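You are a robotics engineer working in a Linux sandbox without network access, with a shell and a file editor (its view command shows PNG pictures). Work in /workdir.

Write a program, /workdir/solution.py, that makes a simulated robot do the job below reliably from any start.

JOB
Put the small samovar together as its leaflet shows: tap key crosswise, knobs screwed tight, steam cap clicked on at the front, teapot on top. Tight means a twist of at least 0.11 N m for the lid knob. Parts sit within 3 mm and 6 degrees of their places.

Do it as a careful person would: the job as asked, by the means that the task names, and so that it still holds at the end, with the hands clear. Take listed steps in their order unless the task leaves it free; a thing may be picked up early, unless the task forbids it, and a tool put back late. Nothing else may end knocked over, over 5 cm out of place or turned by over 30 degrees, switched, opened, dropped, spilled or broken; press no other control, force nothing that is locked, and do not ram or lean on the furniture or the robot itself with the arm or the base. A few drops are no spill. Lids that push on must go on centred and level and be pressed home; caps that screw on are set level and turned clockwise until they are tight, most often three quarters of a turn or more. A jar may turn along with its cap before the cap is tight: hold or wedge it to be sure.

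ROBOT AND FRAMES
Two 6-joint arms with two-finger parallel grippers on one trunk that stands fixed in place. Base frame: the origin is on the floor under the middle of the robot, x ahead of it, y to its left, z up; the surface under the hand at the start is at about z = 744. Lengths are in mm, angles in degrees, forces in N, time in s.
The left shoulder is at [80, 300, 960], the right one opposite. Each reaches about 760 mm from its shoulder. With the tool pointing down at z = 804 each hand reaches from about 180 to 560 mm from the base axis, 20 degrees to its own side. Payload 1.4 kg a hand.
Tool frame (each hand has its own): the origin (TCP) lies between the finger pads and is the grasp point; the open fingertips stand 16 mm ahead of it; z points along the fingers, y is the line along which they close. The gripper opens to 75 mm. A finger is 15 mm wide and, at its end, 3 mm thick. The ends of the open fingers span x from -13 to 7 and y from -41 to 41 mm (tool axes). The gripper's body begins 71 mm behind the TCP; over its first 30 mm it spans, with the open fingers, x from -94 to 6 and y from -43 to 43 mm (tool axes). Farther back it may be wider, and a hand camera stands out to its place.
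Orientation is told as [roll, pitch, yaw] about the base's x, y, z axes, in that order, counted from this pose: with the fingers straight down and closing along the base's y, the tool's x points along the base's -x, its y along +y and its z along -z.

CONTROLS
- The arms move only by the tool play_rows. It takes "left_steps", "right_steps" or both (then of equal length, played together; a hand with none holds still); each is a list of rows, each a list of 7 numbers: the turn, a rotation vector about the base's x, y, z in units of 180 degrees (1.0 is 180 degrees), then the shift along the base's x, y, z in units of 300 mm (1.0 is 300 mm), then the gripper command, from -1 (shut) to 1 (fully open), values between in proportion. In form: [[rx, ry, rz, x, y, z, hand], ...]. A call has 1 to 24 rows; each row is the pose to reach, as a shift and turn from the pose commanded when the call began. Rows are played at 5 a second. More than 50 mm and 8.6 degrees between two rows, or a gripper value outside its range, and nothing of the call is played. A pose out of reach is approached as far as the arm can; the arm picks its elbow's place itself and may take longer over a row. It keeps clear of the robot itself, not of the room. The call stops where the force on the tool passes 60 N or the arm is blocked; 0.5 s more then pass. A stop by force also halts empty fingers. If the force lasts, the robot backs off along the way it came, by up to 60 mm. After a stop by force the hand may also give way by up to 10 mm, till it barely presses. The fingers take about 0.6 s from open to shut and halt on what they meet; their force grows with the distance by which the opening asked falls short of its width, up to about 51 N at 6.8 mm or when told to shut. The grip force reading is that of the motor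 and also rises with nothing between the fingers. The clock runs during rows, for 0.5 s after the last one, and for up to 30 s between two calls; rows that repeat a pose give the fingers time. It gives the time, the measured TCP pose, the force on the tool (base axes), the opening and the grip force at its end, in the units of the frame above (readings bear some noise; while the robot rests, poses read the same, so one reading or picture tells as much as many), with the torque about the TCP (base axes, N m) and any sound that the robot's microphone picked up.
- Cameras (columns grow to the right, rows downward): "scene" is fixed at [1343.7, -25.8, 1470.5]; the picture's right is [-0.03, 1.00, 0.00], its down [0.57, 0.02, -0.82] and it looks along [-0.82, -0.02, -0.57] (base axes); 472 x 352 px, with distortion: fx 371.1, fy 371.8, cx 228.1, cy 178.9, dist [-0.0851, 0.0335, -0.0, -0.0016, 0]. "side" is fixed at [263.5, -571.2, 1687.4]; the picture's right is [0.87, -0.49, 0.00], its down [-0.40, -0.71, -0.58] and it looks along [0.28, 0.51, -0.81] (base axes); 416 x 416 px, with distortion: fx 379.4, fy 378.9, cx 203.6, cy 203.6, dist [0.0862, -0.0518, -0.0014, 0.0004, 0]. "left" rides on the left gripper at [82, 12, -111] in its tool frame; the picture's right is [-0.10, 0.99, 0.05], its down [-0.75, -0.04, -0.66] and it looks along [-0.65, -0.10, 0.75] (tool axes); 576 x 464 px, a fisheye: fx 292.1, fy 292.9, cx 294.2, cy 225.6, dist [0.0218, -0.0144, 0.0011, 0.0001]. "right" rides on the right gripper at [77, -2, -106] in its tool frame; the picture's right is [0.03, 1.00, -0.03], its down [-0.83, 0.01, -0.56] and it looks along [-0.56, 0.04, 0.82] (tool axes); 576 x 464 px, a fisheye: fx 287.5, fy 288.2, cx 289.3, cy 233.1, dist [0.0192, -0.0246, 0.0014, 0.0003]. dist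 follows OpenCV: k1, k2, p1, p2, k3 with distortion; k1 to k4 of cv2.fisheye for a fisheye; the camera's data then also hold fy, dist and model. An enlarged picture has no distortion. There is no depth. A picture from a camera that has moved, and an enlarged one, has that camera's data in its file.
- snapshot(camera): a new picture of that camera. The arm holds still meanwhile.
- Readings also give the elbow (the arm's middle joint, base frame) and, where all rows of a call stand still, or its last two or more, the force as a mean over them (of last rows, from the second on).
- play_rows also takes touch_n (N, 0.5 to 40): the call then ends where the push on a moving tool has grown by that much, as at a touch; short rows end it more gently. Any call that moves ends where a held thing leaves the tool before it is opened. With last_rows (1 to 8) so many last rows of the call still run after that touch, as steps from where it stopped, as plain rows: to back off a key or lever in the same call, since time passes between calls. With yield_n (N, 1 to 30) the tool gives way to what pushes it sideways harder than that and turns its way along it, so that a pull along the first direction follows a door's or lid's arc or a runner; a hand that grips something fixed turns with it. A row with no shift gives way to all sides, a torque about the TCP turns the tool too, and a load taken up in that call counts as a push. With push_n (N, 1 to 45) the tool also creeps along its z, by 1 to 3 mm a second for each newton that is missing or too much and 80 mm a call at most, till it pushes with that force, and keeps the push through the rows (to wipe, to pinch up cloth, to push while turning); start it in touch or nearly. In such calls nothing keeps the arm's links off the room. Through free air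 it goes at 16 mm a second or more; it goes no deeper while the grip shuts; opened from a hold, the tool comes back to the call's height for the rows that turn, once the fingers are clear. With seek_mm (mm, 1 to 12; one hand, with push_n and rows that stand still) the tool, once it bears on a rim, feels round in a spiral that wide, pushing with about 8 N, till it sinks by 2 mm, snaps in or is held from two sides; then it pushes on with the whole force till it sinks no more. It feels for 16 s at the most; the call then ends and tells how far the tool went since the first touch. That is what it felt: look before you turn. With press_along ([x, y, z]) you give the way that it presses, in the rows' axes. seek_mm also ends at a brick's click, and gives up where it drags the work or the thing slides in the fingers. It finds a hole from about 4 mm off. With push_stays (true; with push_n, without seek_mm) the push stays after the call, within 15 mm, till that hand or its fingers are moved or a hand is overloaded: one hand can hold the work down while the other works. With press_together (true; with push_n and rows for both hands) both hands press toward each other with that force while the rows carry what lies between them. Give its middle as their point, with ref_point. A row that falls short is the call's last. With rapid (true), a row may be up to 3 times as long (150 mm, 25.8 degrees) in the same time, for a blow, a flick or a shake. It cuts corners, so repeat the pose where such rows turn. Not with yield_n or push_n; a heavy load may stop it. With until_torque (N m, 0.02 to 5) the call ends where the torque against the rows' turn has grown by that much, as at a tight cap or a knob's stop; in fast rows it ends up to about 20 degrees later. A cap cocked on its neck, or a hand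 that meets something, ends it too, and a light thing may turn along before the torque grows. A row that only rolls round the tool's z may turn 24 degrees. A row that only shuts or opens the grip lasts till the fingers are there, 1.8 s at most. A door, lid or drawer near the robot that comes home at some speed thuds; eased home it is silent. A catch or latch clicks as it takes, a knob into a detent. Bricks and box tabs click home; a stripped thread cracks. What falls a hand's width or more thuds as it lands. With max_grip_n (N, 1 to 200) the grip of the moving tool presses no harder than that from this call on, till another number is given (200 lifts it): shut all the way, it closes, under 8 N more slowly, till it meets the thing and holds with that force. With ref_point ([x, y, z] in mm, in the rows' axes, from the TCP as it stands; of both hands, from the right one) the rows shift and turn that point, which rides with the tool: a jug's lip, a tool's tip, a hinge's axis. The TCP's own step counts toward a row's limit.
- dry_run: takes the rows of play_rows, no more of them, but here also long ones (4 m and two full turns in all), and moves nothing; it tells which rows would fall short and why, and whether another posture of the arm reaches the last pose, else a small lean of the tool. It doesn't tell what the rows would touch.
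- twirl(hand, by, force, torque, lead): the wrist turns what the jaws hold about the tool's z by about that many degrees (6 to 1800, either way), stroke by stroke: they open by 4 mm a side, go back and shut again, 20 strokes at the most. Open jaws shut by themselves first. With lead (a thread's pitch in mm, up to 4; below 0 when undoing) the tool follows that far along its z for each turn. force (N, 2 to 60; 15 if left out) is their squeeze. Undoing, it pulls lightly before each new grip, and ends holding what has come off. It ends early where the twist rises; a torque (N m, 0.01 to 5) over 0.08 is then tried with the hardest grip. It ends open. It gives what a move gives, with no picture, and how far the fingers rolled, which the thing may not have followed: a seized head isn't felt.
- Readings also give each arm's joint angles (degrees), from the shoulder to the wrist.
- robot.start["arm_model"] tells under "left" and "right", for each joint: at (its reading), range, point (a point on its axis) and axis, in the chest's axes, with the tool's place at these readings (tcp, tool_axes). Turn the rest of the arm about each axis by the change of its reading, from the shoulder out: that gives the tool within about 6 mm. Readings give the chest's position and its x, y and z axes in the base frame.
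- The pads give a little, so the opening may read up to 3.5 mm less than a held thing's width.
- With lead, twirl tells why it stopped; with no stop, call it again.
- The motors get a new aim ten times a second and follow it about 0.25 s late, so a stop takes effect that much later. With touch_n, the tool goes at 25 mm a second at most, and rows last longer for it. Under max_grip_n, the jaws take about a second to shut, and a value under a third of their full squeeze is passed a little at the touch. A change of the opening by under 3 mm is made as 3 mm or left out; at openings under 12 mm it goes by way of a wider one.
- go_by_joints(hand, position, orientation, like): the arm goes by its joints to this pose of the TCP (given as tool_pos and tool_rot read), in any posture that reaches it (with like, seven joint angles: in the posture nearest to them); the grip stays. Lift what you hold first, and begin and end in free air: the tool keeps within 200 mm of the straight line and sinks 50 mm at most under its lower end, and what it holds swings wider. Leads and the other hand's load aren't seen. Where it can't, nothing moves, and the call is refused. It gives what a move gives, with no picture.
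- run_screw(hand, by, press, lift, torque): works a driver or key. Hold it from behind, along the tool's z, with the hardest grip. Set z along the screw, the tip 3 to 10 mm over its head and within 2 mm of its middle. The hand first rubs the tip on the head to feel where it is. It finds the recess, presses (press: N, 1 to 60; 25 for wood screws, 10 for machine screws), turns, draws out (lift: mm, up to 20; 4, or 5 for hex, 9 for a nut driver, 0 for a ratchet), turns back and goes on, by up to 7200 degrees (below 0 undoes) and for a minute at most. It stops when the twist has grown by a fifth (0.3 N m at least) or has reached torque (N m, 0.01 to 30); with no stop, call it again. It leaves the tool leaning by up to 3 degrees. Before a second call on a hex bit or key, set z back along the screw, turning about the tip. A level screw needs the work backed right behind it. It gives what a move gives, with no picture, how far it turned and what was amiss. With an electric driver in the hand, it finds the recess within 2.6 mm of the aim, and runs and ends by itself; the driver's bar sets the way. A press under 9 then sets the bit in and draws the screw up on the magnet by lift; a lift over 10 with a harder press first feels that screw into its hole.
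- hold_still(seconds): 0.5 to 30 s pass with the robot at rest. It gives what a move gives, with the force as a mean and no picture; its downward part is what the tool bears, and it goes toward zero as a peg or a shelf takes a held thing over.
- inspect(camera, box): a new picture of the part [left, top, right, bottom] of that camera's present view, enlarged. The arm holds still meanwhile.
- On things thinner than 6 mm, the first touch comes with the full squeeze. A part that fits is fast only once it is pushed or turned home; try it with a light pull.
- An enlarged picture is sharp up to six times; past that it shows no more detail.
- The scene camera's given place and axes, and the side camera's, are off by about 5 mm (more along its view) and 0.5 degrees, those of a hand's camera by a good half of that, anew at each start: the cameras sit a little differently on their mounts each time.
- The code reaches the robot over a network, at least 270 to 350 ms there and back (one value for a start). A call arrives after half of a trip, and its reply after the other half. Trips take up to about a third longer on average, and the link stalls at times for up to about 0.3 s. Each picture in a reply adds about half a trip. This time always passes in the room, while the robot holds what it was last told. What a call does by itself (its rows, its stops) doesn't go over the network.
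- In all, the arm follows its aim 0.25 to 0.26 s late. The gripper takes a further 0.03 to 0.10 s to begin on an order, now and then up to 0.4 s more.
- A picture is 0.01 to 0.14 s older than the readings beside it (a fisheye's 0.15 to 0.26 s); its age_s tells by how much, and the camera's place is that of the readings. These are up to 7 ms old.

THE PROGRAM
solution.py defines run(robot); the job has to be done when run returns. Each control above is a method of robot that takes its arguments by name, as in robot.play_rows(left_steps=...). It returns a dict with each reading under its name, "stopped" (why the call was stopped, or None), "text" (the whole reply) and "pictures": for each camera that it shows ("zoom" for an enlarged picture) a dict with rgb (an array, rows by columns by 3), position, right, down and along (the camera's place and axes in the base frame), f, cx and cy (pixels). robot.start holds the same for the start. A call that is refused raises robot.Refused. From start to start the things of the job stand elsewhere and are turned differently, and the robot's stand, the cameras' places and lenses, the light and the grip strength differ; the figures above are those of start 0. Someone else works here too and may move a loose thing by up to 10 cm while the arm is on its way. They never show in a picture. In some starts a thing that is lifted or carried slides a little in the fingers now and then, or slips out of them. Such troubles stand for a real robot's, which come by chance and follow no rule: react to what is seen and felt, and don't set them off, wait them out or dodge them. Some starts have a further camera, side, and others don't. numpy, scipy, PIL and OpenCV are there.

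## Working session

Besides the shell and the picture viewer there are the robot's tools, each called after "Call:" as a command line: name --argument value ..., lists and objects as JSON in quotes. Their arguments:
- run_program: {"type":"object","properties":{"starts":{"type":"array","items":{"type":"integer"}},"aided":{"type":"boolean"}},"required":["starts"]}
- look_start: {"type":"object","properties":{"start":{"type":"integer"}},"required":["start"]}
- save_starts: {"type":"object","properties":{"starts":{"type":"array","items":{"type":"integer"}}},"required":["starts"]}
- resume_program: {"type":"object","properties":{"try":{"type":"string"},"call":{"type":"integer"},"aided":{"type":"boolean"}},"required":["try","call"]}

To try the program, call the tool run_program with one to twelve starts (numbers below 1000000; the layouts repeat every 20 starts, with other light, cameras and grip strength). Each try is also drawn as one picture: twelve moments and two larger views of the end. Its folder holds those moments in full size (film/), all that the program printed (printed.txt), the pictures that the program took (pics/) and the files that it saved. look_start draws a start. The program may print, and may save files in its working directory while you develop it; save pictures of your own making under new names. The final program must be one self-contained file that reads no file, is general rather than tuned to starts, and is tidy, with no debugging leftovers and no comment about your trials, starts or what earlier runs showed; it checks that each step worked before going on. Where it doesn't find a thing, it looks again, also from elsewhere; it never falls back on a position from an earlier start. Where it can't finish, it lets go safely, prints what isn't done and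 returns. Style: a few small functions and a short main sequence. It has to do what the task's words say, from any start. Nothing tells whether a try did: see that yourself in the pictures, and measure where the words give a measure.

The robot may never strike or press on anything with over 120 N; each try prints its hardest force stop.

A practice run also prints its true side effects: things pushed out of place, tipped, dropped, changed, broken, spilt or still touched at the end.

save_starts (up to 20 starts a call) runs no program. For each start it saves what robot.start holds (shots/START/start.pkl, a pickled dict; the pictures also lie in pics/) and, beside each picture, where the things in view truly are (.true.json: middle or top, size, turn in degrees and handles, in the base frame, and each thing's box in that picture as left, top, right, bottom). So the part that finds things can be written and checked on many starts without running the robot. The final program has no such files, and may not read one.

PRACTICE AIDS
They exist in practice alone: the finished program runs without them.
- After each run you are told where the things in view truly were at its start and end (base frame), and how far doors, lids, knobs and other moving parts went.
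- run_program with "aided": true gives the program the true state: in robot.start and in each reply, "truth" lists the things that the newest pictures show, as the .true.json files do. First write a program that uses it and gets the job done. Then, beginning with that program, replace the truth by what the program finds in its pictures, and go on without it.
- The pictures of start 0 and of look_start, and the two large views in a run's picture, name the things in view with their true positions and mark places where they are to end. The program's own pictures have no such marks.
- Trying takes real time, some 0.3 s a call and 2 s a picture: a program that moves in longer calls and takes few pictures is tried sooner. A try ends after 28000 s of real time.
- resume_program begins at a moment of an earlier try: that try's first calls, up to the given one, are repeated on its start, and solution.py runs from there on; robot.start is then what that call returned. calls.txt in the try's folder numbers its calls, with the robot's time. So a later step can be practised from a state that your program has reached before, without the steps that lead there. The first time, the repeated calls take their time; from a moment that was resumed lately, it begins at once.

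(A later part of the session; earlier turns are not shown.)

Call:
run_program --starts '[124,125,130,132,136,137,138,139,140,141,142,143]' --aided true

```text
start 124: the program ran to its end; ended at 2082 s after 742 calls; force stops 0; side effects: none; picture: runs/057_start124/film.png
truly, at the start (base frame, mm): small samovar middle [412.0, -231.0, 832.0], turned -101.0 degrees; tap key middle [315.0, 17.0, 772.0], turned -110.0 degrees; small samovar lid middle [461.0, 8.0, 758.0], turned -74.0 degrees; samovar crown middle [395.0, -425.0, 761.0], turned -163.0 degrees; spotted teapot middle [237.0, -468.0, 772.0], turned -39.0 degrees; spotted teapot lid middle [337.0, -542.0, 757.0], turned -96.0 degrees; lid knob middle [341.0, 126.0, 753.0], turned -49.0 degrees; lid knob middle [308.0, 65.0, 753.0], turned 78.0 degrees; steam cap middle [193.0, -379.0, 751.0], turned -151.0 degrees; teapot board middle [272.0, -463.0, 739.0], turned -108.0 degrees; samovar lid board middle [412.0, 47.0, 748.0], turned -106.0 degrees
truly, at the end (base frame, mm): small samovar middle [437.0, -210.0, 832.0], turned -105.0 degrees; tap key middle [370.0, -192.0, 828.0], turned -111.0 degrees; small samovar lid middle [467.0, -218.0, 894.0], turned -106.0 degrees; samovar crown middle [395.0, -425.0, 761.0], turned -163.0 degrees; spotted teapot middle [237.0, -468.0, 772.0], turned -39.0 degrees; spotted teapot lid middle [337.0, -542.0, 757.0], turned -96.0 degrees; lid knob middle [452.0, -269.0, 910.0], turned -13.0 degrees; lid knob middle [482.0, -167.0, 910.0], turned 112.0 degrees; steam cap middle [193.0, -379.0, 751.0], turned -151.0 degrees; orange t-shirt middle [275.0, -757.0, 765.0], its own corners (two of the hem, then the upper outer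 ends) [[259.0, -835.0, 734.0], [269.0, -763.0, 734.0], [383.0, -735.0, 734.0], [186.0, -790.0, 734.0]], the middle of its top edge [318.0, -682.0, 738.0], 21% lying open; teapot board middle [272.0, -463.0, 739.0], turned -108.0 degrees
steam cap: no grasp of the steam cap is in reach
steam cap: no grasp of the steam cap is in reach
steam cap: it is not where it was
steam cap: it is nowhere to be seen
steam cap: it is nowhere to be seen
steam cap: it is nowhere to be seen
steam cap: it is nowhere to be seen
Giving up it is nowhere to be seen
Not done: steam cap, crown, teapot, teapot lid

start 125: the program ran to its end; ended at 2264 s after 840 calls; force stops 0; side effects: none; picture: runs/057_start125/film.png
truly, at the start (base frame, mm): small samovar middle [511.0, -179.0, 837.0], turned -110.0 degrees; tap key middle [424.0, 63.0, 775.0], turned 172.0 degrees; small samovar lid middle [613.0, 40.0, 762.0], turned 92.0 degrees; samovar crown middle [545.0, -407.0, 765.0], turned 28.0 degrees; spotted teapot middle [452.0, -474.0, 776.0], turned -153.0 degrees; spotted teapot lid middle [602.0, -491.0, 761.0], turned -68.0 degrees; lid knob middle [450.0, 208.0, 763.0], turned 65.0 degrees; lid knob middle [435.0, 174.0, 763.0], turned 28.0 degrees; steam cap middle [371.0, -385.0, 755.0], turned -57.0 degrees; teapot board middle [479.0, -432.0, 743.0], turned -91.0 degrees; samovar lid board middle [531.0, 103.0, 752.0], turned -116.0 degrees
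truly, at the end (base frame, mm): small samovar middle [539.0, -144.0, 837.0], turned -128.0 degrees; tap key middle [484.0, -102.0, 832.0], turned 55.0 degrees; small samovar lid middle [563.0, -165.0, 898.0], turned -146.0 degrees; samovar crown middle [545.0, -407.0, 765.0], turned 28.0 degrees; spotted teapot middle [452.0, -474.0, 776.0], turned -153.0 degrees; spotted teapot lid middle [602.0, -491.0, 761.0], turned -68.0 degrees; lid knob middle [607.0, -135.0, 914.0], turned -8.0 degrees; lid knob middle [519.0, -195.0, 914.0], turned -49.0 degrees; steam cap middle [331.0, -243.0, 746.0], turned 31.0 degrees; orange t-shirt middle [509.0, -732.0, 769.0], its own corners (two of the hem, then the upper outer ends) [[505.0, -811.0, 738.0], [505.0, -738.0, 738.0], [613.0, -694.0, 738.0], [427.0, -777.0, 738.0]], the middle of its top edge [541.0, -651.0, 742.0], 21% lying open; teapot board middle [479.0, -432.0, 743.0], turned -91.0 degrees
steam cap: the right arm has stopped short: out of reach
steam cap: the fingers have met something
steam cap: the fingers have met something
steam cap: the fingers have met something
steam cap: the fingers have met something
steam cap: the fingers have met something
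steam cap: the fingers have met something
Giving up the fingers have met something
Not done: steam cap, crown, teapot, teapot lid

start 130: the program ran to its end; ended at 2504 s after 899 calls; force stops 0; side effects: none; picture: runs/057_start130/film.png
truly, at the start (base frame, mm): small samovar middle [492.0, 29.0, 837.0], turned -108.0 degrees; tap key middle [383.0, 254.0, 776.0], turned 68.0 degrees; small samovar lid middle [579.0, 259.0, 763.0], turned 62.0 degrees; samovar crown middle [498.0, -242.0, 766.0], turned 140.0 degrees; spotted teapot middle [408.0, -214.0, 777.0], turned 96.0 degrees; spotted teapot lid middle [361.0, -340.0, 762.0], turned 100.0 degrees; lid knob middle [362.0, 374.0, 758.0], turned 34.0 degrees; lid knob middle [366.0, 298.0, 758.0], turned 9.0 degrees; steam cap middle [314.0, -214.0, 756.0], turned -171.0 degrees; samovar lid board middle [478.0, 287.0, 753.0], turned -90.0 degrees; teapot board middle [429.0, -254.0, 744.0], turned -80.0 degrees
truly, at the end (base frame, mm): small samovar middle [476.0, 29.0, 837.0], turned -105.0 degrees; tap key middle [409.0, 47.0, 833.0], turned 75.0 degrees; small samovar lid middle [506.0, 21.0, 899.0], turned -105.0 degrees; samovar crown middle [506.0, 20.0, 934.0], turned 172.0 degrees; spotted teapot middle [506.0, 20.0, 976.0], turned -104.0 degrees; spotted teapot lid middle [505.0, 21.0, 1014.0], turned -177.0 degrees; lid knob middle [493.0, -30.0, 915.0], turned -120.0 degrees; lid knob middle [520.0, 72.0, 915.0], turned 101.0 degrees; steam cap middle [460.0, 33.0, 907.0], turned -144.0 degrees; orange t-shirt middle [507.0, -504.0, 770.0], its own corners (two of the hem, then the upper outer ends) [[509.0, -584.0, 739.0], [503.0, -511.0, 739.0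], [606.0, -458.0, 739.0], [428.0, -557.0, 739.0]], the middle of its top edge [531.0, -421.0, 743.0], 21% lying open
lid: it has slipped out of the fingers
The samovar is put together.

start 132: the program ran to its end; ended at 1961 s after 737 calls; force stops 0; side effects: none; picture: runs/057_start132/film.png
truly, at the start (base frame, mm): small samovar middle [466.0, -224.0, 839.0], turned -90.0 degrees; tap key middle [402.0, -57.0, 778.0], turned 59.0 degrees; small samovar lid middle [615.0, -53.0, 765.0], turned -166.0 degrees; samovar crown middle [558.0, -496.0, 768.0], turned 74.0 degrees; spotted teapot middle [419.0, -495.0, 779.0], turned -122.0 degrees; spotted teapot lid middle [487.0, -427.0, 764.0], turned 154.0 degrees; lid knob middle [428.0, 78.0, 760.0], turned 80.0 degrees; lid knob middle [454.0, 11.0, 766.0], turned -121.0 degrees; steam cap middle [387.0, -374.0, 758.0], turned 58.0 degrees; teapot board middle [435.0, -479.0, 746.0], turned -129.0 degrees; orange t-shirt middle [404.0, -753.0, 772.0], its own corners (two of the hem, then the upper outer ends) [[392.0, -832.0, 741.0], [399.0, -760.0, 741.0], [511.0, -727.0, 741.0], [317.0, -790.0, 741.0]], the middle of its top edge [444.0, -677.0, 745.0], 21% lying open
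truly, at the end (base frame, mm): small samovar middle [467.0, -224.0, 839.0], turned -89.0 degrees; tap key middle [398.0, -225.0, 835.0], turned 95.0 degrees; small samovar lid middle [500.0, -223.0, 901.0], turned -90.0 degrees; samovar crown middle [500.0, -224.0, 936.0], turned 115.0 degrees; spotted teapot middle [500.0, -224.0, 978.0], turned -90.0 degrees; spotted teapot lid middle [498.0, -223.0, 1016.0], turned -179.0 degrees; lid knob middle [500.0, -276.0, 917.0], turned -117.0 degrees; lid knob middle [500.0, -170.0, 917.0], turned -140.0 degrees; steam cap middle [452.0, -223.0, 909.0], turned 68.0 degrees; orange t-shirt middle [404.0, -753.0, 772.0], its own corners (two of the hem, then the upper outer ends) [[392.0, -832.0, 741.0], [399.0, -760.0, 741.0], [511.0, -727.0, 741.0], [317.0, -790.0, 741.0]], the middle of its top edge [444.0, -677.0, 745.0], 21% lying open; teapot board middle [435.0, -479.0, 746.0], turned -129.0 degrees
The samovar is put together.

start 136: the program ran to its end; ended at 2108 s after 797 calls; force stops 0; side effects: none; picture: runs/057_start136/film.png
truly, at the start (base frame, mm): small samovar middle [432.0, -53.0, 847.0], turned -128.0 degrees; tap key middle [467.0, 172.0, 785.0], turned -166.0 degrees; small samovar lid middle [594.0, 187.0, 772.0], turned 47.0 degrees; samovar crown middle [507.0, -262.0, 775.0], turned -54.0 degrees; spotted teapot middle [367.0, -323.0, 786.0], turned 53.0 degrees; spotted teapot lid middle [288.0, -355.0, 771.0], turned 72.0 degrees; lid knob middle [468.0, 291.0, 774.0], turned 176.0 degrees; lid knob middle [450.0, 227.0, 774.0], turned 172.0 degrees; steam cap middle [326.0, -252.0, 766.0], turned -21.0 degrees; teapot board middle [408.0, -313.0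, 753.0], turned -100.0 degrees; samovar lid board middle [534.0, 209.0, 762.0], turned -106.0 degrees; samovar leaflet middle [698.0, -352.0, 880.0], turned -109.0 degrees; orange t-shirt middle [387.0, -591.0, 779.0], its own corners (two of the hem, then the upper outer ends) [[371.0, -669.0, 749.0], [381.0, -597.0, 749.0], [494.0, -568.0, 748.0], [299.0, -625.0, 748.0]], the middle of its top edge [430.0, -516.0, 752.0], 21% lying open
truly, at the end (base frame, mm): small samovar middle [432.0, -53.0, 847.0], turned -128.0 degrees; tap key middle [377.0, -10.0, 842.0], turned -128.0 degrees; small samovar lid middle [458.0, -72.0, 908.0], turned -128.0 degrees; samovar crown middle [458.0, -73.0, 943.0], turned -21.0 degrees; spotted teapot middle [459.0, -74.0, 985.0], turned -127.0 degrees; spotted teapot lid middle [459.0, -73.0, 1023.0], turned 163.0 degrees; lid knob middle [426.0, -114.0, 924.0], turned 143.0 degrees; lid knob middle [491.0, -31.0, 924.0], turned 145.0 degrees; steam cap middle [420.0, -43.0, 916.0], turned 7.0 degrees; orange t-shirt middle [387.0, -591.0, 779.0], its own corners (two of the hem, then the upper outer ends) [[371.0, -669.0, 749.0], [381.0, -597.0, 749.0], [494.0, -568.0, 748.0], [299.0, -625.0, 748.0]], the middle of its top edge [430.0, -516.0, 752.0], 21% lying open
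The samovar is put together.

start 137: the program ran to its end; ended at 2556 s after 959 calls; force stops 0; side effects: none; picture: runs/057_start137/film.png
truly, at the start (base frame, mm): small samovar middle [418.0, -42.0, 846.0], turned -63.0 degrees; tap key middle [301.0, 107.0, 784.0], turned 135.0 degrees; small samovar lid middle [431.0, 268.0, 771.0], turned 40.0 degrees; samovar crown middle [495.0, -245.0, 774.0], turned -82.0 degrees; spotted teapot middle [362.0, -300.0, 785.0], turned 48.0 degrees; spotted teapot lid middle [279.0, -314.0, 770.0], turned 65.0 degrees; lid knob middle [259.0, 257.0, 773.0], turned 78.0 degrees; lid knob middle [282.0, 183.0, 773.0], turned 63.0 degrees; steam cap middle [310.0, -226.0, 765.0], turned -171.0 degrees; teapot board middle [395.0, -269.0, 752.0], turned -83.0 degrees; samovar lid board middle [362.0, 222.0, 761.0], turned -68.0 degrees; orange t-shirt middle [495.0, -543.0, 778.0], its own corners (two of the hem, then the upper outer ends) [[512.0, -621.0, 748.0], [493.0, -551.0, 748.0], [586.0, -480.0, 747.0], [427.0, -609.0, 747.0]], the middle of its top edge [505.0, -457.0, 751.0], 21% lying open; samovar leaflet middle [731.0, -183.0, 879.0], turned -77.0 degrees
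truly, at the end (base frame, mm): small samovar middle [432.0, -39.0, 846.0], turned -55.0 degrees; tap key middle [375.0, -78.0, 841.0], turned 123.0 degrees; small samovar lid middle [458.0, -21.0, 907.0], turned -55.0 degrees; samovar crown middle [458.0, -21.0, 942.0], turned -60.0 degrees; spotted teapot middle [457.0, -21.0, 984.0], turned -55.0 degrees; spotted teapot lid middle [458.0, -20.0, 1022.0], turned 98.0 degrees; lid knob middle [427.0, 22.0, 923.0], turned 55.0 degrees; lid knob middle [488.0, -64.0, 923.0], turned 46.0 degrees; steam cap middle [418.0, -49.0, 915.0], turned 180.0 degrees; orange t-shirt middle [495.0, -543.0, 778.0], its own corners (two of the hem, then the upper outer ends) [[512.0, -621.0, 748.0], [493.0, -551.0, 748.0], [586.0, -480.0, 747.0], [427.0, -609.0, 747.0]], the middle of its top edge [505.0, -457.0, 751.0], 21% lying open
lid knob 2: no grasp of the lid is in reach
teapot: it is not to be seen from close by
The samovar is put together.

start 138: the program ran to its end; ended at 2049 s after 763 calls; force stops 0; side effects: none; picture: runs/057_start138/film.png
truly, at the start (base frame, mm): small samovar middle [393.0, -68.0, 846.0], turned -113.0 degrees; tap key middle [275.0, 116.0, 785.0], turned -54.0 degrees; small samovar lid middle [454.0, 223.0, 771.0], turned -164.0 degrees; samovar crown middle [418.0, -240.0, 774.0], turned 73.0 degrees; spotted teapot middle [327.0, -355.0, 785.0], turned 147.0 degrees; spotted teapot lid middle [447.0, -334.0, 770.0], turned -23.0 degrees; lid knob middle [253.0, 252.0, 773.0], turned 174.0 degrees; lid knob middle [273.0, 183.0, 773.0], turned 134.0 degrees; steam cap middle [268.0, -227.0, 765.0], turned 54.0 degrees; teapot board middle [358.0,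 -314.0, 752.0], turned -88.0 degrees; samovar lid board middle [353.0, 181.0, 761.0], turned -83.0 degrees; samovar leaflet middle [685.0, -302.0, 879.0], turned -81.0 degrees; orange t-shirt middle [411.0, -601.0, 778.0], its own corners (two of the hem, then the upper outer ends) [[414.0, -680.0, 748.0], [407.0, -607.0, 748.0], [511.0, -554.0, 747.0], [333.0, -653.0, 747.0]], the middle of its top edge [436.0, -518.0, 751.0], 21% lying open
truly, at the end (base frame, mm): small samovar middle [398.0, -67.0, 846.0], turned -116.0 degrees; tap key middle [335.0, -37.0, 841.0], turned -115.0 degrees; small samovar lid middle [428.0, -80.0, 907.0], turned -116.0 degrees; samovar crown middle [428.0, -81.0, 942.0], turned 23.0 degrees; spotted teapot middle [429.0, -82.0, 984.0], turned -115.0 degrees; spotted teapot lid middle [429.0, -81.0, 1022.0], turned 15.0 degrees; lid knob middle [405.0, -128.0, 923.0], turned 145.0 degrees; lid knob middle [451.0, -33.0, 923.0], turned 102.0 degrees; steam cap middle [385.0, -59.0, 915.0], turned 5.0 degrees; orange t-shirt middle [411.0, -601.0, 778.0], its own corners (two of the hem, then the upper outer ends) [[414.0, -680.0, 748.0], [407.0, -607.0, 748.0], [511.0, -554.0, 747.0], [333.0, -653.0, 747.0]], the middle of its top edge [436.0, -518.0, 751.0], 21% lying open
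The samovar is put together.

start 139: the program ran to its end; ended at 2353 s after 858 calls; force stops 0; side effects: none; picture: runs/057_start139/film.png
truly, at the start (base frame, mm): small samovar middle [531.0, -157.0, 844.0], turned -77.0 degrees; tap key middle [373.0, 69.0, 782.0], turned 83.0 degrees; small samovar lid middle [603.0, 79.0, 769.0], turned 56.0 degrees; samovar crown middle [585.0, -377.0, 772.0], turned 77.0 degrees; spotted teapot middle [463.0, -389.0, 783.0], turned 139.0 degrees; spotted teapot lid middle [573.0, -453.0, 768.0], turned -179.0 degrees; lid knob middle [426.0, 223.0, 765.0], turned 72.0 degrees; lid knob middle [434.0, 147.0, 771.0], turned -50.0 degrees; steam cap middle [402.0, -281.0, 763.0], turned -100.0 degrees; samovar lid board middle [513.0, 119.0, 759.0], turned -107.0 degrees; teapot board middle [477.0, -386.0, 750.0], turned -104.0 degrees; orange t-shirt middle [507.0, -679.0, 776.0], its own corners (two of the hem, then the upper outer ends) [[504.0, -758.0, 746.0], [503.0, -686.0, 746.0], [610.0, -640.0, 745.0], [425.0, -725.0, 745.0]], the middle of its top edge [538.0, -598.0, 749.0], 21% lying open
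truly, at the end (base frame, mm): small samovar middle [531.0, -156.0, 844.0], turned -78.0 degrees; tap key middle [463.0, -171.0, 839.0], turned 102.0 degrees; small samovar lid middle [562.0, -150.0, 905.0], turned -79.0 degrees; samovar crown middle [562.0, -150.0, 940.0], turned 110.0 degrees; spotted teapot middle [561.0, -150.0, 982.0], turned -79.0 degrees; spotted teapot lid middle [561.0, -149.0, 1020.0], turned -141.0 degrees; lid knob middle [552.0, -98.0, 921.0], turned -73.0 degrees; lid knob middle [572.0, -202.0, 921.0], turned -64.0 degrees; steam cap middle [515.0, -159.0, 913.0], turned -112.0 degrees; orange t-shirt middle [507.0, -679.0, 776.0], its own corners (two of the hem, then the upper outer ends) [[504.0, -758.0, 746.0], [503.0, -686.0, 746.0], [610.0, -640.0, 745.0], [425.0, -725.0, 745.0]], the middle of its top edge [538.0, -598.0, 749.0], 21% lying open
lid knob 1: it is not to be seen from close by
The samovar is put together.

start 140: the program ran to its end; ended at 2358 s after 877 calls; force stops 0; side effects: none; picture: runs/057_start140/film.png
truly, at the start (base frame, mm): small samovar middle [527.0, -11.0, 843.0], turned -101.0 degrees; tap key middle [468.0, 226.0, 781.0], turned -64.0 degrees; small samovar lid middle [633.0, 226.0, 769.0], turned 46.0 degrees; samovar crown middle [596.0, -220.0, 772.0], turned 166.0 degrees; spotted teapot middle [445.0, -308.0, 783.0], turned 128.0 degrees; spotted teapot lid middle [536.0, -271.0, 768.0], turned 12.0 degrees; lid knob middle [537.0, 381.0, 764.0], turned 166.0 degrees; lid knob middle [503.0, 326.0, 764.0], turned 84.0 degrees; steam cap middle [367.0, -210.0, 762.0], turned 10.0 degrees; teapot board middle [466.0, -268.0, 750.0], turned -94.0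 degrees
truly, at the end (base frame, mm): small samovar middle [510.0, -3.0, 843.0], turned -99.0 degrees; tap key middle [441.0, 8.0, 838.0], turned -95.0 degrees; small samovar lid middle [541.0, -10.0, 905.0], turned -97.0 degrees; samovar crown middle [541.0, -10.0, 940.0], turned -163.0 degrees; spotted teapot middle [542.0, -12.0, 982.0], turned -97.0 degrees; spotted teapot lid middle [541.0, -14.0, 1020.0], turned 39.0 degrees; lid knob middle [535.0, -63.0, 920.0], turned 164.0 degrees; lid knob middle [548.0, 43.0, 920.0], turned 147.0 degrees; steam cap middle [494.0, -4.0, 912.0], turned 119.0 degrees; orange t-shirt middle [518.0, -563.0, 775.0], its own corners (two of the hem, then the upper outer ends) [[512.0, -642.0, 745.0], [514.0, -569.0, 745.0], [623.0, -529.0, 745.0], [434.0, -606.0, 745.0]], the middle of its top edge [553.0, -483.0, 749.0], 21% lying open
steam cap: the right arm has stopped short: out of reach
steam cap: it has slipped out of the fingers
The samovar is put together.

start 141: the program ran to its end; ended at 1007 s after 408 calls; force stops 1, the hardest at 60 N; side effects: none; picture: runs/057_start141/film.png
truly, at the start (base frame, mm): small samovar middle [479.0, 29.0, 839.0], turned 84.0 degrees; tap key middle [402.0, 138.0, 747.0], turned 46.0 degrees; small samovar lid middle [517.0, 345.0, 764.0], turned 98.0 degrees; samovar crown middle [589.0, -146.0, 767.0], turned -173.0 degrees; spotted teapot middle [533.0, -260.0, 778.0], turned -140.0 degrees; spotted teapot lid middle [429.0, -231.0, 763.0], turned 178.0 degrees; lid knob middle [295.0, 301.0, 759.0], turned 113.0 degrees; lid knob middle [315.0, 277.0, 759.0], turned 37.0 degrees; steam cap middle [443.0, -164.0, 757.0], turned -134.0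 degrees; teapot board middle [539.0, -211.0, 745.0], turned -80.0 degrees; samovar lid board middle [405.0, 286.0, 754.0], turned -69.0 degrees; orange t-shirt middle [674.0, -487.0, 771.0], its own corners (two of the hem, then the upper outer ends) [[698.0, -563.0, 740.0], [672.0, -495.0, 740.0], [758.0, -415.0, 740.0], [613.0, -559.0, 740.0]], the middle of its top edge [675.0, -401.0, 744.0], 21% lying open
truly, at the end (base frame, mm): small samovar middle [480.0, 30.0, 839.0], turned 84.0 degrees; tap key middle [550.0, 22.0, 834.0], turned -103.0 degrees; small samovar lid middle [412.0, 163.0, 767.0], turned 95.0 degrees; samovar crown middle [589.0, -146.0, 767.0], turned -173.0 degrees; spotted teapot middle [533.0, -260.0, 778.0], turned -140.0 degrees; spotted teapot lid middle [429.0, -231.0, 763.0], turned 178.0 degrees; lid knob middle [295.0, 300.0, 760.0], turned 117.0 degrees; lid knob middle [315.0, 277.0, 760.0], turned 37.0 degrees; steam cap middle [443.0, -164.0, 757.0], turned -134.0 degrees
lid: the left arm has stopped short: stopped in row 19 (left hand): the force on the tool passed its limit at 60 N (the readings are from after the stop); the commanded pose is now the measured one
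lid: it has slipped out of the fingers
lid: it is not where it was
lid: it is nowhere to be seen
lid: it is nowhere to be seen
lid: it is nowhere to be seen
lid: it is nowhere to be seen
Giving up it is nowhere to be seen
Not done: lid, lid knob 1, lid knob 2, steam cap, crown, teapot, teapot lid

start 142: the program ran to its end; ended at 2546 s after 1016 calls; force stops 0; side effects: none; picture: runs/057_start142/film.png
truly, at the start (base frame, mm): small samovar middle [538.0, -183.0, 837.0], turned -94.0 degrees; tap key middle [432.0, 33.0, 776.0], turned -173.0 degrees; small samovar lid middle [601.0, 60.0, 762.0], turned 92.0 degrees; samovar crown middle [558.0, -480.0, 765.0], turned 6.0 degrees; spotted teapot middle [431.0, -441.0, 776.0], turned -127.0 degrees; spotted teapot lid middle [508.0, -549.0, 761.0], turned -64.0 degrees; lid knob middle [431.0, 145.0, 764.0], turned -124.0 degrees; lid knob middle [403.0, 108.0, 764.0], turned 156.0 degrees; steam cap middle [433.0, -336.0, 756.0], turned -106.0 degrees; teapot board middle [473.0, -452.0, 743.0], turned -129.0 degrees; samovar lid board middle [524.0, 75.0, 752.0], turned -99.0 degrees
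truly, at the end (base frame, mm): small samovar middle [564.0, -199.0, 837.0], turned -69.0 degrees; tap key middle [508.0, -229.0, 844.0], turned 150.0 degrees; small samovar lid middle [594.0, -186.0, 899.0], turned -69.0 degrees; samovar crown middle [593.0, -186.0, 934.0], turned 15.0 degrees; spotted teapot middle [594.0, -186.0, 975.0], turned -71.0 degrees; spotted teapot lid middle [593.0, -185.0, 1013.0], turned -26.0 degrees; lid knob middle [575.0, -137.0, 914.0], turned -133.0 degrees; lid knob middle [613.0, -235.0, 914.0], turned 141.0 degrees; steam cap middle [549.0, -203.0, 906.0], turned -93.0 degrees; orange t-shirt middle [470.0, -739.0, 769.0], its own corners (two of the hem, then the upper outer ends) [[464.0, -818.0, 739.0], [465.0, -746.0, 739.0], [574.0, -703.0, 739.0], [387.0, -783.0, 739.0]], the middle of its top edge [504.0, -659.0, 742.0], 21% lying open; teapot board middle [473.0, -452.0, 743.0], turned -129.0 degrees
lid knob 2: it is not to be seen on its stud
teapot lid: it is not to be seen on its seat
teapot lid: it is not to be seen on its seat
teapot lid: it is not to be seen on its seat
teapot lid: it is not to be seen on its seat
teapot lid: it is not to be seen on its seat
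teapot lid: it is not to be seen on its seat
teapot lid: it is not to be seen on its seat
Giving up it is not to be seen on its seat
Not done: teapot lid

start 143: the program ran to its end; ended at 2035 s after 785 calls; force stops 0; side effects: none; picture: runs/057_start143/film.png
truly, at the start (base frame, mm): small samovar middle [460.0, 107.0, 837.0], turned -90.0 degrees; tap key middle [342.0, 247.0, 775.0], turned 42.0 degrees; small samovar lid middle [443.0, 376.0, 762.0], turned 47.0 degrees; samovar crown middle [597.0, -61.0, 765.0], turned -136.0 degrees; spotted teapot middle [470.0, -164.0, 776.0], turned -134.0 degrees; spotted teapot lid middle [567.0, -158.0, 761.0], turned -170.0 degrees; lid knob middle [254.0, 389.0, 758.0], turned -162.0 degrees; lid knob middle [323.0, 341.0, 764.0], turned -162.0 degrees; steam cap middle [387.0, -127.0, 756.0], turned -36.0 degrees; teapot board middle [490.0, -147.0, 743.0], turned -79.0 degrees; orange t-shirt middle [613.0, -417.0, 769.0], its own corners (two of the hem, then the upper outer ends) [[632.0, -494.0, 739.0], [610.0, -424.0, 739.0], [701.0, -351.0, 739.0], [547.0, -485.0, 739.0]], the middle of its top edge [620.0, -330.0, 742.0], 21% lying open; samovar lid board middle [395.0, 349.0, 752.0], turned -81.0 degrees
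truly, at the end (base frame, mm): small samovar middle [459.0, 103.0, 837.0], turned -93.0 degrees; tap key middle [390.0, 108.0, 832.0], turned 86.0 degrees; small samovar lid middle [491.0, 101.0, 899.0], turned -92.0 degrees; samovar crown middle [490.0, 101.0, 934.0], turned -102.0 degrees; spotted teapot middle [490.0, 99.0, 975.0], turned -91.0 degrees; spotted teapot lid middle [488.0, 99.0, 1013.0], turned -147.0 degrees; lid knob middle [489.0, 48.0, 914.0], turned 163.0 degrees; lid knob middle [492.0, 154.0, 914.0], turned 162.0 degrees; steam cap middle [443.0, 102.0, 906.0], turned -10.0 degrees; samovar lid board middle [395.0, 349.0, 752.0], turned -81.0 degrees
lid: it has slipped out of the fingers
The samovar is put together.
```

```bash
cd /workdir && grep -n -E "PRINT|checkpoint|plan |find |nearby" runs/057_start124/trace.txt | awk '$0' | sed 's/^[0-9]*://; s/  */ /g' | awk '$1>=380' | cut -c1-150 | head -90
```

```text
433 === checkpoint lid knob 2 wound
445 === checkpoint lid knob 2 steadied
466 === checkpoint lid knob 2 wound
494 === checkpoint lid knob 2 done
494 plan steam cap left lean -130 w 18.7 cost inf 
494 PRINT steam cap: no grasp of the steam cap is in reach
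508 find teapot 0.44 err[-0.3 -5.2 -0.2] yaw1 tilt1/0
508 find crown 0.55 err[-0.2 -5.8 -0.7] yaw0 tilt0/0
508 find teapot lid 0.83 err[-0.4 -5.7 -0.4] yaw0 tilt0/0
509 find steam cap 0.25 err[185.3 112.0 -9.1] yaw0 tilt90/0
509 === checkpoint survey
523 plan steam cap right lean 90 w 18.95 cost 17.1 stopover
527 nearby steam cap True err[216.3 106.9 -8.3] yaw0 tilt83/0
527 plan steam cap left lean -130 w 18.7 cost inf 
527 PRINT steam cap: no grasp of the steam cap is in reach
539 find teapot 0.46 err[-0.3 -5.3 -0.2] yaw1 tilt1/0
539 find crown 0.55 err[-0.1 -5.8 -0.7] yaw0 tilt0/0
539 find teapot lid 0.83 err[-0.4 -5.7 -0.4] yaw0 tilt0/0
540 find steam cap 0.26 err[154.5 -336.3 -9.2] yaw0 tilt90/0
540 === checkpoint survey
554 plan steam cap right lean 130 w 18.7 cost 16.6 stopover
558 nearby steam cap False False
559 nearby steam cap False False
559 PRINT steam cap: it is not where it was
571 find teapot 0.46 err[-0.3 -5.2 -0.2] yaw1 tilt1/0
571 find crown 0.54 err[-0.2 -5.8 -0.7] yaw0 tilt0/0
571 find teapot lid 0.83 err[-0.4 -5.7 -0.4] yaw0 tilt0/0
574 find steam cap 0.30 err[199.0 141.8 -9.1] yaw0 tilt90/0
574 === checkpoint survey
576 nearby steam cap False False
579 nearby steam cap False False
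581 nearby steam cap False False
583 nearby steam cap False False
585 nearby steam cap False False
587 nearby steam cap False False
589 nearby steam cap False False
592 nearby steam cap False False
594 nearby steam cap False False
596 nearby steam cap False False
598 nearby steam cap False False
600 nearby steam cap False False
602 nearby steam cap False False
604 nearby steam cap False False
604 PRINT steam cap: it is nowhere to be seen
616 find teapot 0.50 err[-0.3 -5.1 -0.2] yaw1 tilt1/0
616 find crown 0.58 err[-0.2 -5.8 -0.7] yaw0 tilt0/0
616 find teapot lid 0.83 err[-0.5 -5.7 -0.4] yaw0 tilt0/0
619 find steam cap 0.30 err[276.0 82.9 -9.2] yaw0 tilt91/0
619 === checkpoint survey
621 nearby steam cap False False
624 nearby steam cap False False
626 nearby steam cap False False
628 nearby steam cap False False
630 nearby steam cap False False
632 nearby steam cap False False
634 nearby steam cap False False
637 nearby steam cap False False
639 nearby steam cap False False
641 nearby steam cap False False
643 nearby steam cap False False
645 nearby steam cap False False
647 nearby steam cap False False
649 nearby steam cap False False
649 PRINT steam cap: it is nowhere to be seen
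661 find teapot 0.45 err[-0.3 -5.2 -0.2] yaw1 tilt1/0
661 find crown 0.56 err[-0.2 -5.8 -0.7] yaw0 tilt0/0
661 find teapot lid 0.84 err[-0.4 -5.7 -0.4] yaw0 tilt0/0
664 find steam cap 0.32 err[305.6 81.0 -8.2] yaw0 tilt85/0
664 === checkpoint survey
666 nearby steam cap False False
669 nearby steam cap False False
671 nearby steam cap False False
673 nearby steam cap False False
675 nearby steam cap False False
677 nearby steam cap False False
679 nearby steam cap False False
682 nearby steam cap False False
684 nearby steam cap False False
686 nearby steam cap False False
688 nearby steam cap False False
690 nearby steam cap False False
692 nearby steam cap False False
694 nearby steam cap False False
694 PRINT steam cap: it is nowhere to be seen
706 find teapot 0.46 err[-0.3 -5.2 -0.2] yaw1 tilt1/0
706 find crown 0.55 err[-0.2 -5.9 -0.7] yaw0 tilt0/0
706 find teapot lid 0.83 err[-0.4 -5.7 -0.4] yaw0 tilt0/0
709 find steam cap 0.37 err[207.2 146.5 -9.0] yaw0 tilt89/0
709 === checkpoint survey
711 nearby steam cap False False
```

```bash
cd /workdir && cat src/g_sight.py src/e_world.py
```

```text
# ---------------------------------------------------------------- finding things

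def in_sight(picture, points):
    """The pixels of some points, and which of the points the picture shows."""
    pixels = picture.project(points)
    seen = ((pixels > 0) & (pixels < picture.size - 1)).all(1)
    for shape, place in picture.blockers:
        seen[seen] = ~shape.hides(apply(inv(place), points[seen]), apply(inv(place), picture.pose[:3, 3]))
    return np.round(pixels).astype(int), seen


def tinted(picture, thing, pixels):
    return TINTS[thing.tint](*picture.rgb[pixels[:, 1], pixels[:, 0]].T / picture.brightness)


def likeness(picture, thing, T):
    """From 0 to 1: how much of a thing would be in sight at this pose, and how far the picture has its colour there."""
    centre = apply(T, thing.shape.centre)
    if norm(centre - picture.pose[:3, 3]) > 500 and any(norm(centre - place) < 15 for place in thing.not_at):
        return 0.0
    if any(norm(centre - apply(place, shape.centre)) < 0.4 * shape.radius for shape, place in picture.blockers):
        return 0.0
    pixels, seen = in_sight(picture, apply(T, thing.shape.core.skin))
    return min(tinted(picture, thing, pixels[seen]).sum() / len(seen) / 0.7, 1.0)


def resting_spread(T, height=0.8):
    """How far the pose of a thing that rests on the table may be from one that was guessed."""
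    return [30, 30, height, 1.5, 1.5, 30] if T[2, 2] > 0.99 else [30, 30, max(height, 2.5), 10, 10, 20]


def search(bench, picture, thing, middle, reach, height=0.8):
    """The best fit of a thing that rests, in any of its ways, within reach of a point and at its height."""
    picture, shape = bench.blocked(picture, thing), bench.figure(thing)
    cell = max(0.14 * norm(picture.pose[:3, 3] - middle), shape.radius)
    count = int(np.ceil(2 * reach / cell))
    steps = (np.arange(count) - (count - 1) / 2) * 2 * reach / count
    places = [middle + [x, y, 0] for x in steps for y in steps]
    best = Fit(np.eye(4))
    for tilt in thing.tilts:
        period = 360 if tilt else 0 if shape.marks else thing.period
        guesses = [thing.resting(tilt, turn, place) for place in places for turn in np.arange(0, period or 1, 15)]
        starts = []
        for T, _ in candidates(picture, shape.core, guesses, 1.2 * reach / count, level=True)[:200]:
            if len(starts) < 8 and likeness(picture, thing, T) > 0.5:
                starts.append(2 * [bench.grounded(thing, T, picture.pose[:3, 3])])
        fit = locate([picture], shape, starts, lambda T: resting_spread(T, height), 180,
                     lambda f: f.match * likeness(picture, thing, f.pose))
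        fit.match *= likeness(picture, thing, fit.pose)
        best = max(best, fit, key=lambda f: f.match)
    return best


def view_of(bench, camera, point, radius):
    """An enlarged picture from a fixed camera."""
    lens = bench.fixed[camera]
    picture = enlarge(bench.robot, camera, lens, apply(inv(lens.pose), point), radius)
    picture.pose[:3, 3], picture.blockers = lens.pose[:3, 3], [(TRUNK, np.eye(4))]
    return picture


def sight_samovar(bench, look):
    """The best fit of the samovar, anywhere in the arms' reach, in one camera; look gives that camera's picture of a ball."""
    middle, height = np.array([460.0, -50.0, bench.level]), 12 if bench.body.pose is None else 0.8
    fit = search(bench, look(middle + 60 * UP, 360), bench.body, middle, 270, height)
    if fit.match > 0.1:
        place = np.r_[fit.pose[:2, 3], bench.level]
        fit = search(bench, look(place + BODY.core.centre, 150), bench.body, place, 50, height)
    return fit


def find_samovar(bench, arms):
    """Finds the samovar, and with it the table's height. The fixed cameras' places are made to agree on it."""
    looks = [partial(view_of, bench, camera) for camera in bench.fixed] + [arm.look for arm in arms]
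    fits, first = [sight_samovar(bench, look) for look in looks], bench.body.pose is None
    best = max(fits, key=lambda f: f.match)
    if best.match > FAIR:
        reversed_by_error = bench.key.done and abs(gap(bench.body.pose, best.pose)[5]) > 90
        bench.update(bench.body, upright(best.pose, BODY) @ spin(180 * reversed_by_error))
    elif first:
        raise Trouble("the samovar is not to be seen")
    if first:
        bench.level = best.pose[2, 3]
        for lens, fit in zip(bench.fixed.values(), fits):
            lens.pose[:3, 3] += gap(fit.pose, best.pose)[:3] * (fit.match > FAIR)


def find_board(bench, board, side):
    """Finds the blue board on one side of the samovar by its colour, then by its edges."""
    middle = bench.on_board(bench.body.pose[:2, 3] + [0, 300 * side])
    steps = np.arange(-260, 261, 4.0)
    grid = middle + np.array([(x, y, 0) for y in steps for x in steps])
    votes, pictures = np.zeros(len(grid), np.float32), []
    for camera in bench.fixed:
        pictures.append(bench.blocked(view_of(bench, camera, middle, 300), board))
        pixels, seen = in_sight(pictures[-1], grid)
        votes[seen] += tinted(pictures[-1], board, pixels[seen]) - 0.05
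    found = []
    for turn in range(-180, 0, 3):
        inside = (abs(apply(spin(-turn), grid - middle)[:, :2]) < [102, 135]).all(1)
        scores = cv2.filter2D(votes.reshape(len(steps), -1), -1, np.float32(inside).reshape(len(steps), -1),
                              borderType=cv2.BORDER_CONSTANT)
        found.append((scores.max(), turn, scores.argmax()))
    _, turn, k = max(found)
    T = pose(rot(turn * UP), grid[k] - BOARD_TOP * UP)
    board.pose = refine(pictures[:1], board.shape, T, T, [5, 5, 0.5, 0.2, 0.2, 2], (3, 2, 1.5, 1)).pose


def upright(T, shape):
    """A pose stood upright about the shape's middle."""
    return about(apply(T, shape.centre), rotvec(swing(T[:3, 2], UP))) @ T


def see(bench, arm, thing, reach=8.0, turns=0, detail=None, anchor=True):
    """Looks at a standing thing with a hand's camera. With anchor that puts the hand's pose right, else the thing's.

    reach and turns tell how far it may be from where it is thought to be; detail is a ball to enlarge as well.
    """
    shape, standing = bench.figure(thing), thing.pose[2, 2] > 0.98
    pictures = [bench.blocked(arm.look(thing.centre, 0.9 * shape.radius + reach), thing)]
    steps = min(turns, 90) // 15 * (thing is bench.key)
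    twists = 15 * np.arange(-steps, steps + 1) if standing or not turns else (0, -14, 14, 166, 180, 194)
    guesses = [about(thing.centre, twist * UP) @ thing.pose for twist in twists]
    spread = np.r_[np.full(3, reach), 3, 3, 5] if standing else np.r_[np.full(3, reach), 3 + np.full(3, min(turns, 7))]
    fit, before = fit_near(pictures[0], shape, guesses, reach, spread, turns * standing), arm.pose
    loose = thing.parent and not thing.seated
    if fit.match < (thing.fair if loose else FAIR) or loose and fit.match < GOOD and likeness(pictures[0], thing, fit.pose) < 0.3:
        return Fit(fit.pose)
    if detail:
        pictures.append(bench.blocked(arm.look(apply(fit.pose @ inv(thing.pose), detail[0]), detail[1]), thing))
        fit = refine(pictures, shape, explore(pictures, shape, fit.pose, fit.pose, spread, 2.5), fit.pose, spread, (1.5, 1.0), 400)
    if standing:
        doubt = np.linalg.inv(fit.information + np.diag(1 / spread ** 2))[3:5, 3:5]
        arm.learn_level(fit.pose[:3, 2], 6 * doubt + 0.15 * np.eye(2))
        for picture in pictures:
            picture.move(arm.pose @ inv(before))
        T = arm.pose @ inv(before) @ fit.pose
        fit = refine(pictures, shape, T, upright(T, shape), [reach, reach, reach, 0.3, 0.3, 5], (1.5, 1.0), 400)
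    step = anchor * (apply(thing.pose, shape.core.centre) - apply(fit.pose, shape.core.centre))
    if norm(arm.offset + step) > 40 or arm.knows_errors and norm(step[:2]) > 18:  # it is the thing that has moved
        moving = bench.body if thing.seated else thing
        bench.update(moving, shift(*-step[:2]) @ moving.pose)
        step[:2] = 0
    arm.offset = arm.offset + step
    bench.update(thing, thing.unspun(shift(*step) @ fit.pose, thing.pose))
    return fit


def spot(bench, arm, thing, reach, turns, detail=None):
    """Sees a part of the samovar, and looks farther round if it is not where it was."""
    if see(bench, arm, thing, reach, turns, detail).match < FAIR and see(bench, arm, thing, 45, 30, detail).match < FAIR:
        raise Trouble(f"the {thing.name} is not where it was")


def see_held(bench, arm, reach=3.0):
    """Looks at the thing in a hand and notes how it sits between the fingers."""
    thing, tool = arm.held, arm.pose
    picture = bench.blocked(arm.look(apply(tool @ arm.hold, thing.shape.centre), 0.9 * thing.shape.radius + reach + 4), thing)
    axes = np.kron(np.eye(2), tool[:3, :3])
    spread = axes @ np.diag([reach, 1.5, reach, 2, 4 + reach / 2, 2]) ** 2 @ axes.T
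    pivots = (0, -10, 10) if reach > 5 else (0,)
    fit = fit_near(picture, thing.shape, [tool @ pose(rot([0, a, 0])) @ arm.hold for a in pivots], reach, spread, 12)
    if fit.match > FAIR:
        arm.hold = thing.unspun(inv(arm.pose) @ fit.pose, arm.hold)
    return fit


def find(bench, thing):
    """Finds a loose part with the fixed cameras: where it was last, or by its board."""
    best, places = Fit(np.eye(4)), [*map(bench.on_board, [thing.home.centre, *thing.last_near]), *bench.ledges(thing)]
    for place, camera in itertools.product(places, bench.fixed):
        if (camera, *place) not in bench.views:
            bench.views[(camera, *place)] = view_of(bench, camera, place, 200)
        best = max(best, search(bench, bench.views[(camera, *place)], thing, place, 175), key=lambda f: f.match)
        if best.match > GOOD:
            break
    if best.match > (GOOD if thing.sure or thing.not_at else FAIR):
        thing.pose, thing.sure = best.pose, best.match > GOOD
    return best


def find_nearby(bench, arm, thing, place, reach):
    """Looks for a loose part near a place with a hand's camera. Tells whether it is there."""
    place = np.r_[place[:2], max(bench.floor(place), bench.level + BOARD_TOP)]
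    fit = search(bench, arm.look(place, reach + thing.shape.radius), thing, place, reach, 5)
    if fit.match > thing.fair + 0.1:
        thing.pose = fit.pose
    return thing.pose is fit.pose


def survey(bench, arms=()):
    """Finds everything on the table, the large things first. Some arms' cameras may help to look for the samovar."""
    bench.views.clear()
    find_samovar(bench, arms)
    for board, side in zip(bench.boards, (1, -1)):
        find_board(bench, board, side)
    for thing in sorted(bench.parts, key=lambda t: -t.shape.radius):
        if not thing.seated and not bench.holder(thing):
            find(bench, thing)


# ---------------------------------------------------------------- things and where they are

BOARD_TOP, LID_TOP = 9.0, 13.0
FAIR, GOOD = 0.25, 0.42  # matches of an outline
TINTS = {"brass": lambda r, g, b: b < 0.62 * r,
         "dark": lambda r, g, b: np.clip((0.8 - np.maximum(r, b)) / 0.35, 0, 1) * (b > 0.5 * r) * (b < 1.35 * r + 0.06),
         "white": lambda r, g, b: (g > 0.45) & (b > 0.55 * r) & (b < 1.3 * r),
         "blue": lambda r, g, b: (b > 1.1 * r + 0.05) & (b > g)}


class Grip:
    """A way to take a thing: at some height and way out from its axis, where it has some width, from some turns about
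    the axis. cost tells how far the grip is shunned, seat_cost how much more so at the seat."""

    def __init__(self, height, width, turns=range(0, 360, 10), out=0.0, cost=0.0, seat_cost=0.0, when_upright=True):
        self.point, self.width, self.turns = (out, 0, height), width, turns
        self.cost, self.seat_cost, self.when_upright = cost, seat_cost, when_upright


class Thing:
    """A thing on the table.

    period: the turn after which it looks the same, 0 if it is round; tilts: the ways it may lie; home: where to look
    first; parent and seat: its place in the finished samovar; depth: how far it sinks into that place.
    """

    def __init__(self, name, shape, tint, period=0, tilts=(0,), home=None, grips=(), parent=None, seat=None, depth=0.0):
        self.name, self.shape, self.tint, self.period, self.tilts, self.home = name, shape, tint, period, tilts, home
        self.grips, self.parent, self.seat, self.depth = grips, parent, seat, depth
        self.pose, self.sure, self.seated, self.tight, self.done = None, False, False, False, False
        self.last_near, self.not_at, self.failures, self.turned, self.presses = [], [], 0, 0, 0
        self.squeeze, self.weight = 30.0, 0.15  # N
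        self.fair = FAIR  # the least match by which a hand's camera knows it on the table
        self.disturbs = []  # the parts that are checked again once this one is in place
        self.rest = 0.0  # how far over its seat it is let go
        self.fastens, self.loose_fit, self.turn_tolerance, self.shift_tolerance = False, False, 3.5, np.inf
        self.pad_depths, self.viewing_lean, self.tilts_after_fall = (9, 13) if len(tilts) > 1 else (9,), 50, tilts
        self.skews = {0: 0}  # the turns with which it may be set into its seat, to be straightened there, and their costs

    @property
    def centre(self):
        return apply(self.pose, self.shape.centre)

    @property
    def goal(self):
        return self.parent.pose @ self.seat

    def lose(self, place):
        """Notes that it has gone missing near a place."""
        self.pose, self.seated, self.sure, self.turned, self.last_near = None, False, False, 0, [place]

    def slip(self, place):
        """Notes that it has fallen from a place. Over its seat, it may have dropped into it."""
        self.lose(place)
        self.tilts = self.tilts_after_fall
        if norm((place - self.goal[:3, 3])[:2]) < 12:
            self.pose, self.seated = self.goal, True

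    def unspun(self, T, before):
        """A new pose; if the thing is round, without a turn about its axis from the pose before."""
        return T if self.period else pose(swing(before[:3, 2], T[:3, 2]) @ before[:3, :3], T[:3, 3])

    def resting(self, tilt, turn, place):
        """Its pose when it lies on a surface with its middle over a place."""
        R = rot(turn * UP) @ rot([tilt, 0, 0])
        middle = R @ self.shape.core.centre
        return pose(R, place - np.r_[middle[:2], (self.shape.corners @ R[2]).min() * (tilt > 0)])


class Bench:
    """The robot, the table's height and all things on the table."""

    def __init__(self, robot):
        self.robot, self.level, self.rng = robot, 744.0, np.random.default_rng(0)
        self.sounds = []
        self.arms = [Arm(robot, hand, self.sounds) for hand in HANDS]
        self.fixed = {name: Lens(data) for name, data in robot.start["pictures"].items() if name not in HANDS}
        self.views = {}
        handles = [Grip(136, width, turns, out) for width, turns in ((14.2, (90, 270)), (49.8, (0, 180))) for out in (-98.2, 98.2)]
        self.body = Thing("samovar", BODY, "brass", 360, grips=handles)
        left, right = self.boards = [Thing("lid board", RING_BOARD, "blue", 360), Thing("teapot board", BOARD, "blue", 180)]
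        flats = range(15, 360, 30)
        key_grips = [Grip(43, 6, (0, 180)), Grip(43, 33, (90, 270)),
                     *[Grip(11, 11.8, (turn, turn + 180), when_upright=False) for turn in range(60, 121, 15)]]
        pot_grips = [Grip(33, 7.4, [180], 57), Grip(33, 7.4, [0], 57, 1, 25), Grip(58.5, 47, flats, 0, 5, 9)]
        self.key = Thing("tap key", KEY, "brass", 180, (0, 100, 118), left, key_grips, self.body, shift(0, -102.1, 66), 20)
        self.lid = Thing("lid", LID, "brass", 360, (0,), left, [Grip(24, 49, flats)], self.body, shift(z=146.3), 53)
        self.knobs = [Thing(f"lid knob {k + 1}", KNOB, "dark", 0, (0, 90), left, [Grip(24, 22.6)],
                            self.lid, shift(x, 0, LID_TOP), 10) for k, x in enumerate((-52.6, 52.6))]
        self.cap = Thing("steam cap", CAP, "brass", 0, (0, 90), right, [Grip(11, 18.7)], self.lid, shift(0, -48, LID_TOP), 8)
        self.crown = Thing("crown", CROWN, "brass", 0, (0,), right, [Grip(32, 72), Grip(8, 49.4, when_upright=False)],
                           self.lid, shift(z=30.5), 23)
        self.pot = Thing("teapot", POT, "white", 360, (0,), right, pot_grips, self.lid, shift(z=61.5), 7)
        self.pot_lid = Thing("teapot lid", POT_LID, "white", 0, (0, 127), right, [Grip(24.5, 14.8)], self.pot, shift(z=53.5), 7)
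        for small, rest in zip((*self.knobs, self.cap), (3.0, 3.0, 1.7)):
            small.fastens, small.squeeze, small.rest, small.fair = True, 200.0, rest, 0.33
        for loose in (self.crown, self.pot, self.pot_lid):
            loose.loose_fit, loose.rest = True, 1.5
        self.lid.weight, self.crown.weight, self.pot.weight = 1.7, 0.5, 0.9
        self.lid.turn_tolerance, self.crown.shift_tolerance, self.pot.shift_tolerance = 2.2, 1.8, 1.8
        for skew in (30, 60, 90, -60, -30):
            self.key.skews[skew], self.pot.skews[skew], self.pot.skews[-skew] = 12, 3 + abs(skew) / 30, 3 + abs(skew) / 30
        self.key.viewing_lean, self.lid.viewing_lean, self.pot.viewing_lean = 130, 60, 45
        self.crown.tilts_after_fall, self.pot.tilts_after_fall = (0, 68, 180), (0, 63, 90, 125, 180)
        self.knobs[1].disturbs, self.cap.disturbs, self.pot_lid.disturbs = [self.lid], [self.lid], [self.pot, self.key]
        self.parts = [self.key, self.lid, *self.knobs, self.cap, self.crown, self.pot, self.pot_lid]

    @property
    def clicked(self):
        """Whether the steam cap was heard to snap on, and not to pop off again."""
        return self.sounds[-1:] == ["snap"]

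    def other(self, arm):
        return self.arms[arm is self.arms[0]]

    def holder(self, thing):
        return next((arm for arm in self.arms if arm.held is thing), None)

    def standing(self, but=()):
        """The things whose places are known and that no hand holds."""
        return [t for t in (self.body, *self.boards, *self.parts)
                if t.pose is not None and t not in but and not self.holder(t)]

    def obstacles(self, but=(), with_boards=True):
        """Shapes and poses of the things that the arms keep clear of."""
        found = [(t.shape, t.pose) for t in self.standing(but) if with_boards or t not in self.boards]
        found += [(t.shape, t.goal) for t in self.parts if t.pose is None and t.last_near]
        if not with_boards and self.boards[0].pose is not None:
            found.append((RING, self.boards[0].pose))
        return found

    def free_places(self, thing, count=5):
        """Points near a thing, on or between the boards, that are far from all other things and from the boards' edges."""
        grid = np.r_[thing.centre[:2], self.level] + [(x, y, 0) for x in range(-180, 181, 15) for y in range(-180, 181, 15)]
        grid[:, 2] = [self.floor(p) for p in grid]
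        rim = max(thing.shape.core.radius, 36) * np.r_[np.eye(2, 3), -np.eye(2, 3)]
        flat = [all(self.floor(p + step) == p[2] for step in rim) for p in grid]
        table = ConvexHull(np.vstack([apply(t.pose, t.shape.core.corners)[:, :2] for t in self.standing(self.parts)])).equations
        inside = (grid[:, :2] @ table[:, :2].T + table[:, 2]).max(1) < -30
        grid = grid[np.array(flat) & inside & (abs(grid[:, 0] - 420) < 130)]
        low, high = (np.min([shape.distance(apply(inv(T), grid + height * UP), reach)
                             for shape, T in self.obstacles([thing], with_boards=False)], 0)
                     for height, reach in ((15, 60), (130, 110)))
        merit, places = low + 0.7 * high - 0.15 * norm(grid - thing.centre, axis=1), []
        for point in grid[np.argsort(-merit)]:
            if len(places) < count and all(norm(point - p) > 45 for p in places):
                places.append(point)
        return places

    def floor(self, point):
        """The height of the board, the table or the samovar's lid under a point."""
        if self.lid.done and point[2] > self.lid.pose[2, 3] and norm((point - self.lid.centre)[:2]) < 70:
            return self.lid.pose[2, 3] + LID_TOP
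        on_board = any((abs(apply(inv(b.pose), [*point[:2], self.level])[:2]) < [105, 135]).all()
                       for b in self.boards if b.pose is not None)
        return self.level + BOARD_TOP * on_board

    def ledges(self, thing):
        """The middle of the samovar's lid, if a thing has gone missing over it."""
        return [apply(self.lid.pose, LID_TOP * UP) for place in thing.last_near if self.floor(place) > self.level + BOARD_TOP]

    def on_board(self, point):
        """The point under or over this one at the boards' height."""
        return np.r_[point[:2], self.level + BOARD_TOP]

    def grounded(self, thing, T, eye):
        """A pose moved along the line of sight till the thing rests on what is under it."""
        line = apply(T, thing.shape.centre) - eye
        drop = self.floor(eye + line) - apply(T, thing.shape.corners)[:, 2].min()
        return shift(*(line * drop / line[2])) @ T if thing.parent else T

    def update(self, thing, T):
        """Notes a thing's new pose; the parts that sit on it go along."""
        for part in self.parts:
            if part.seated and part.parent is thing:
                self.update(part, T @ inv(thing.pose) @ part.pose)
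        thing.pose = T

    def stack(self, thing):
        """The other things that make up the samovar, if this one is part of it."""
        members = [self.body] + [part for part in self.parts if part.seated]
        return [t for t in self.standing([thing]) if t in members and thing in members]

    def figure(self, thing):
        """The shape of a thing with the parts that are fast on it, hidden in part by the rest of the samovar."""
        plain, marks, bulk = list(thing.shape.plain), list(thing.shape.marked), []
        for other in self.stack(thing):
            solids = [Placed(solid, inv(thing.pose) @ other.pose) for solid in other.shape.solids]
            shown = (other.done or other.tight) and other.parent is thing is self.lid
            (bulk if not shown else plain if other is self.crown else marks).extend(solids)
        shape = Shape(*plain, marks=marks, bulk=bulk)
        for whole, own in ((shape, thing.shape), (shape.core, thing.shape.core)):
            whole.centre, whole.radius = own.centre, own.radius
        return shape

    def blocked(self, picture, thing):
        """The picture, told which loose things may hide this one."""
        view = copy.copy(picture)
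        view.blockers = picture.blockers + [(a.held.shape, a.pose @ a.hold) for a in self.arms if a.held not in (None, thing)]
        view.riders = len(view.blockers)
        view.blockers += [(t.shape, t.pose) for t in self.standing([thing, *self.boards, *self.stack(thing)])]
        view.blockers += [(fingers(round(arm.opening)), arm.pose) for arm in self.arms if arm.claim]
        return view
```

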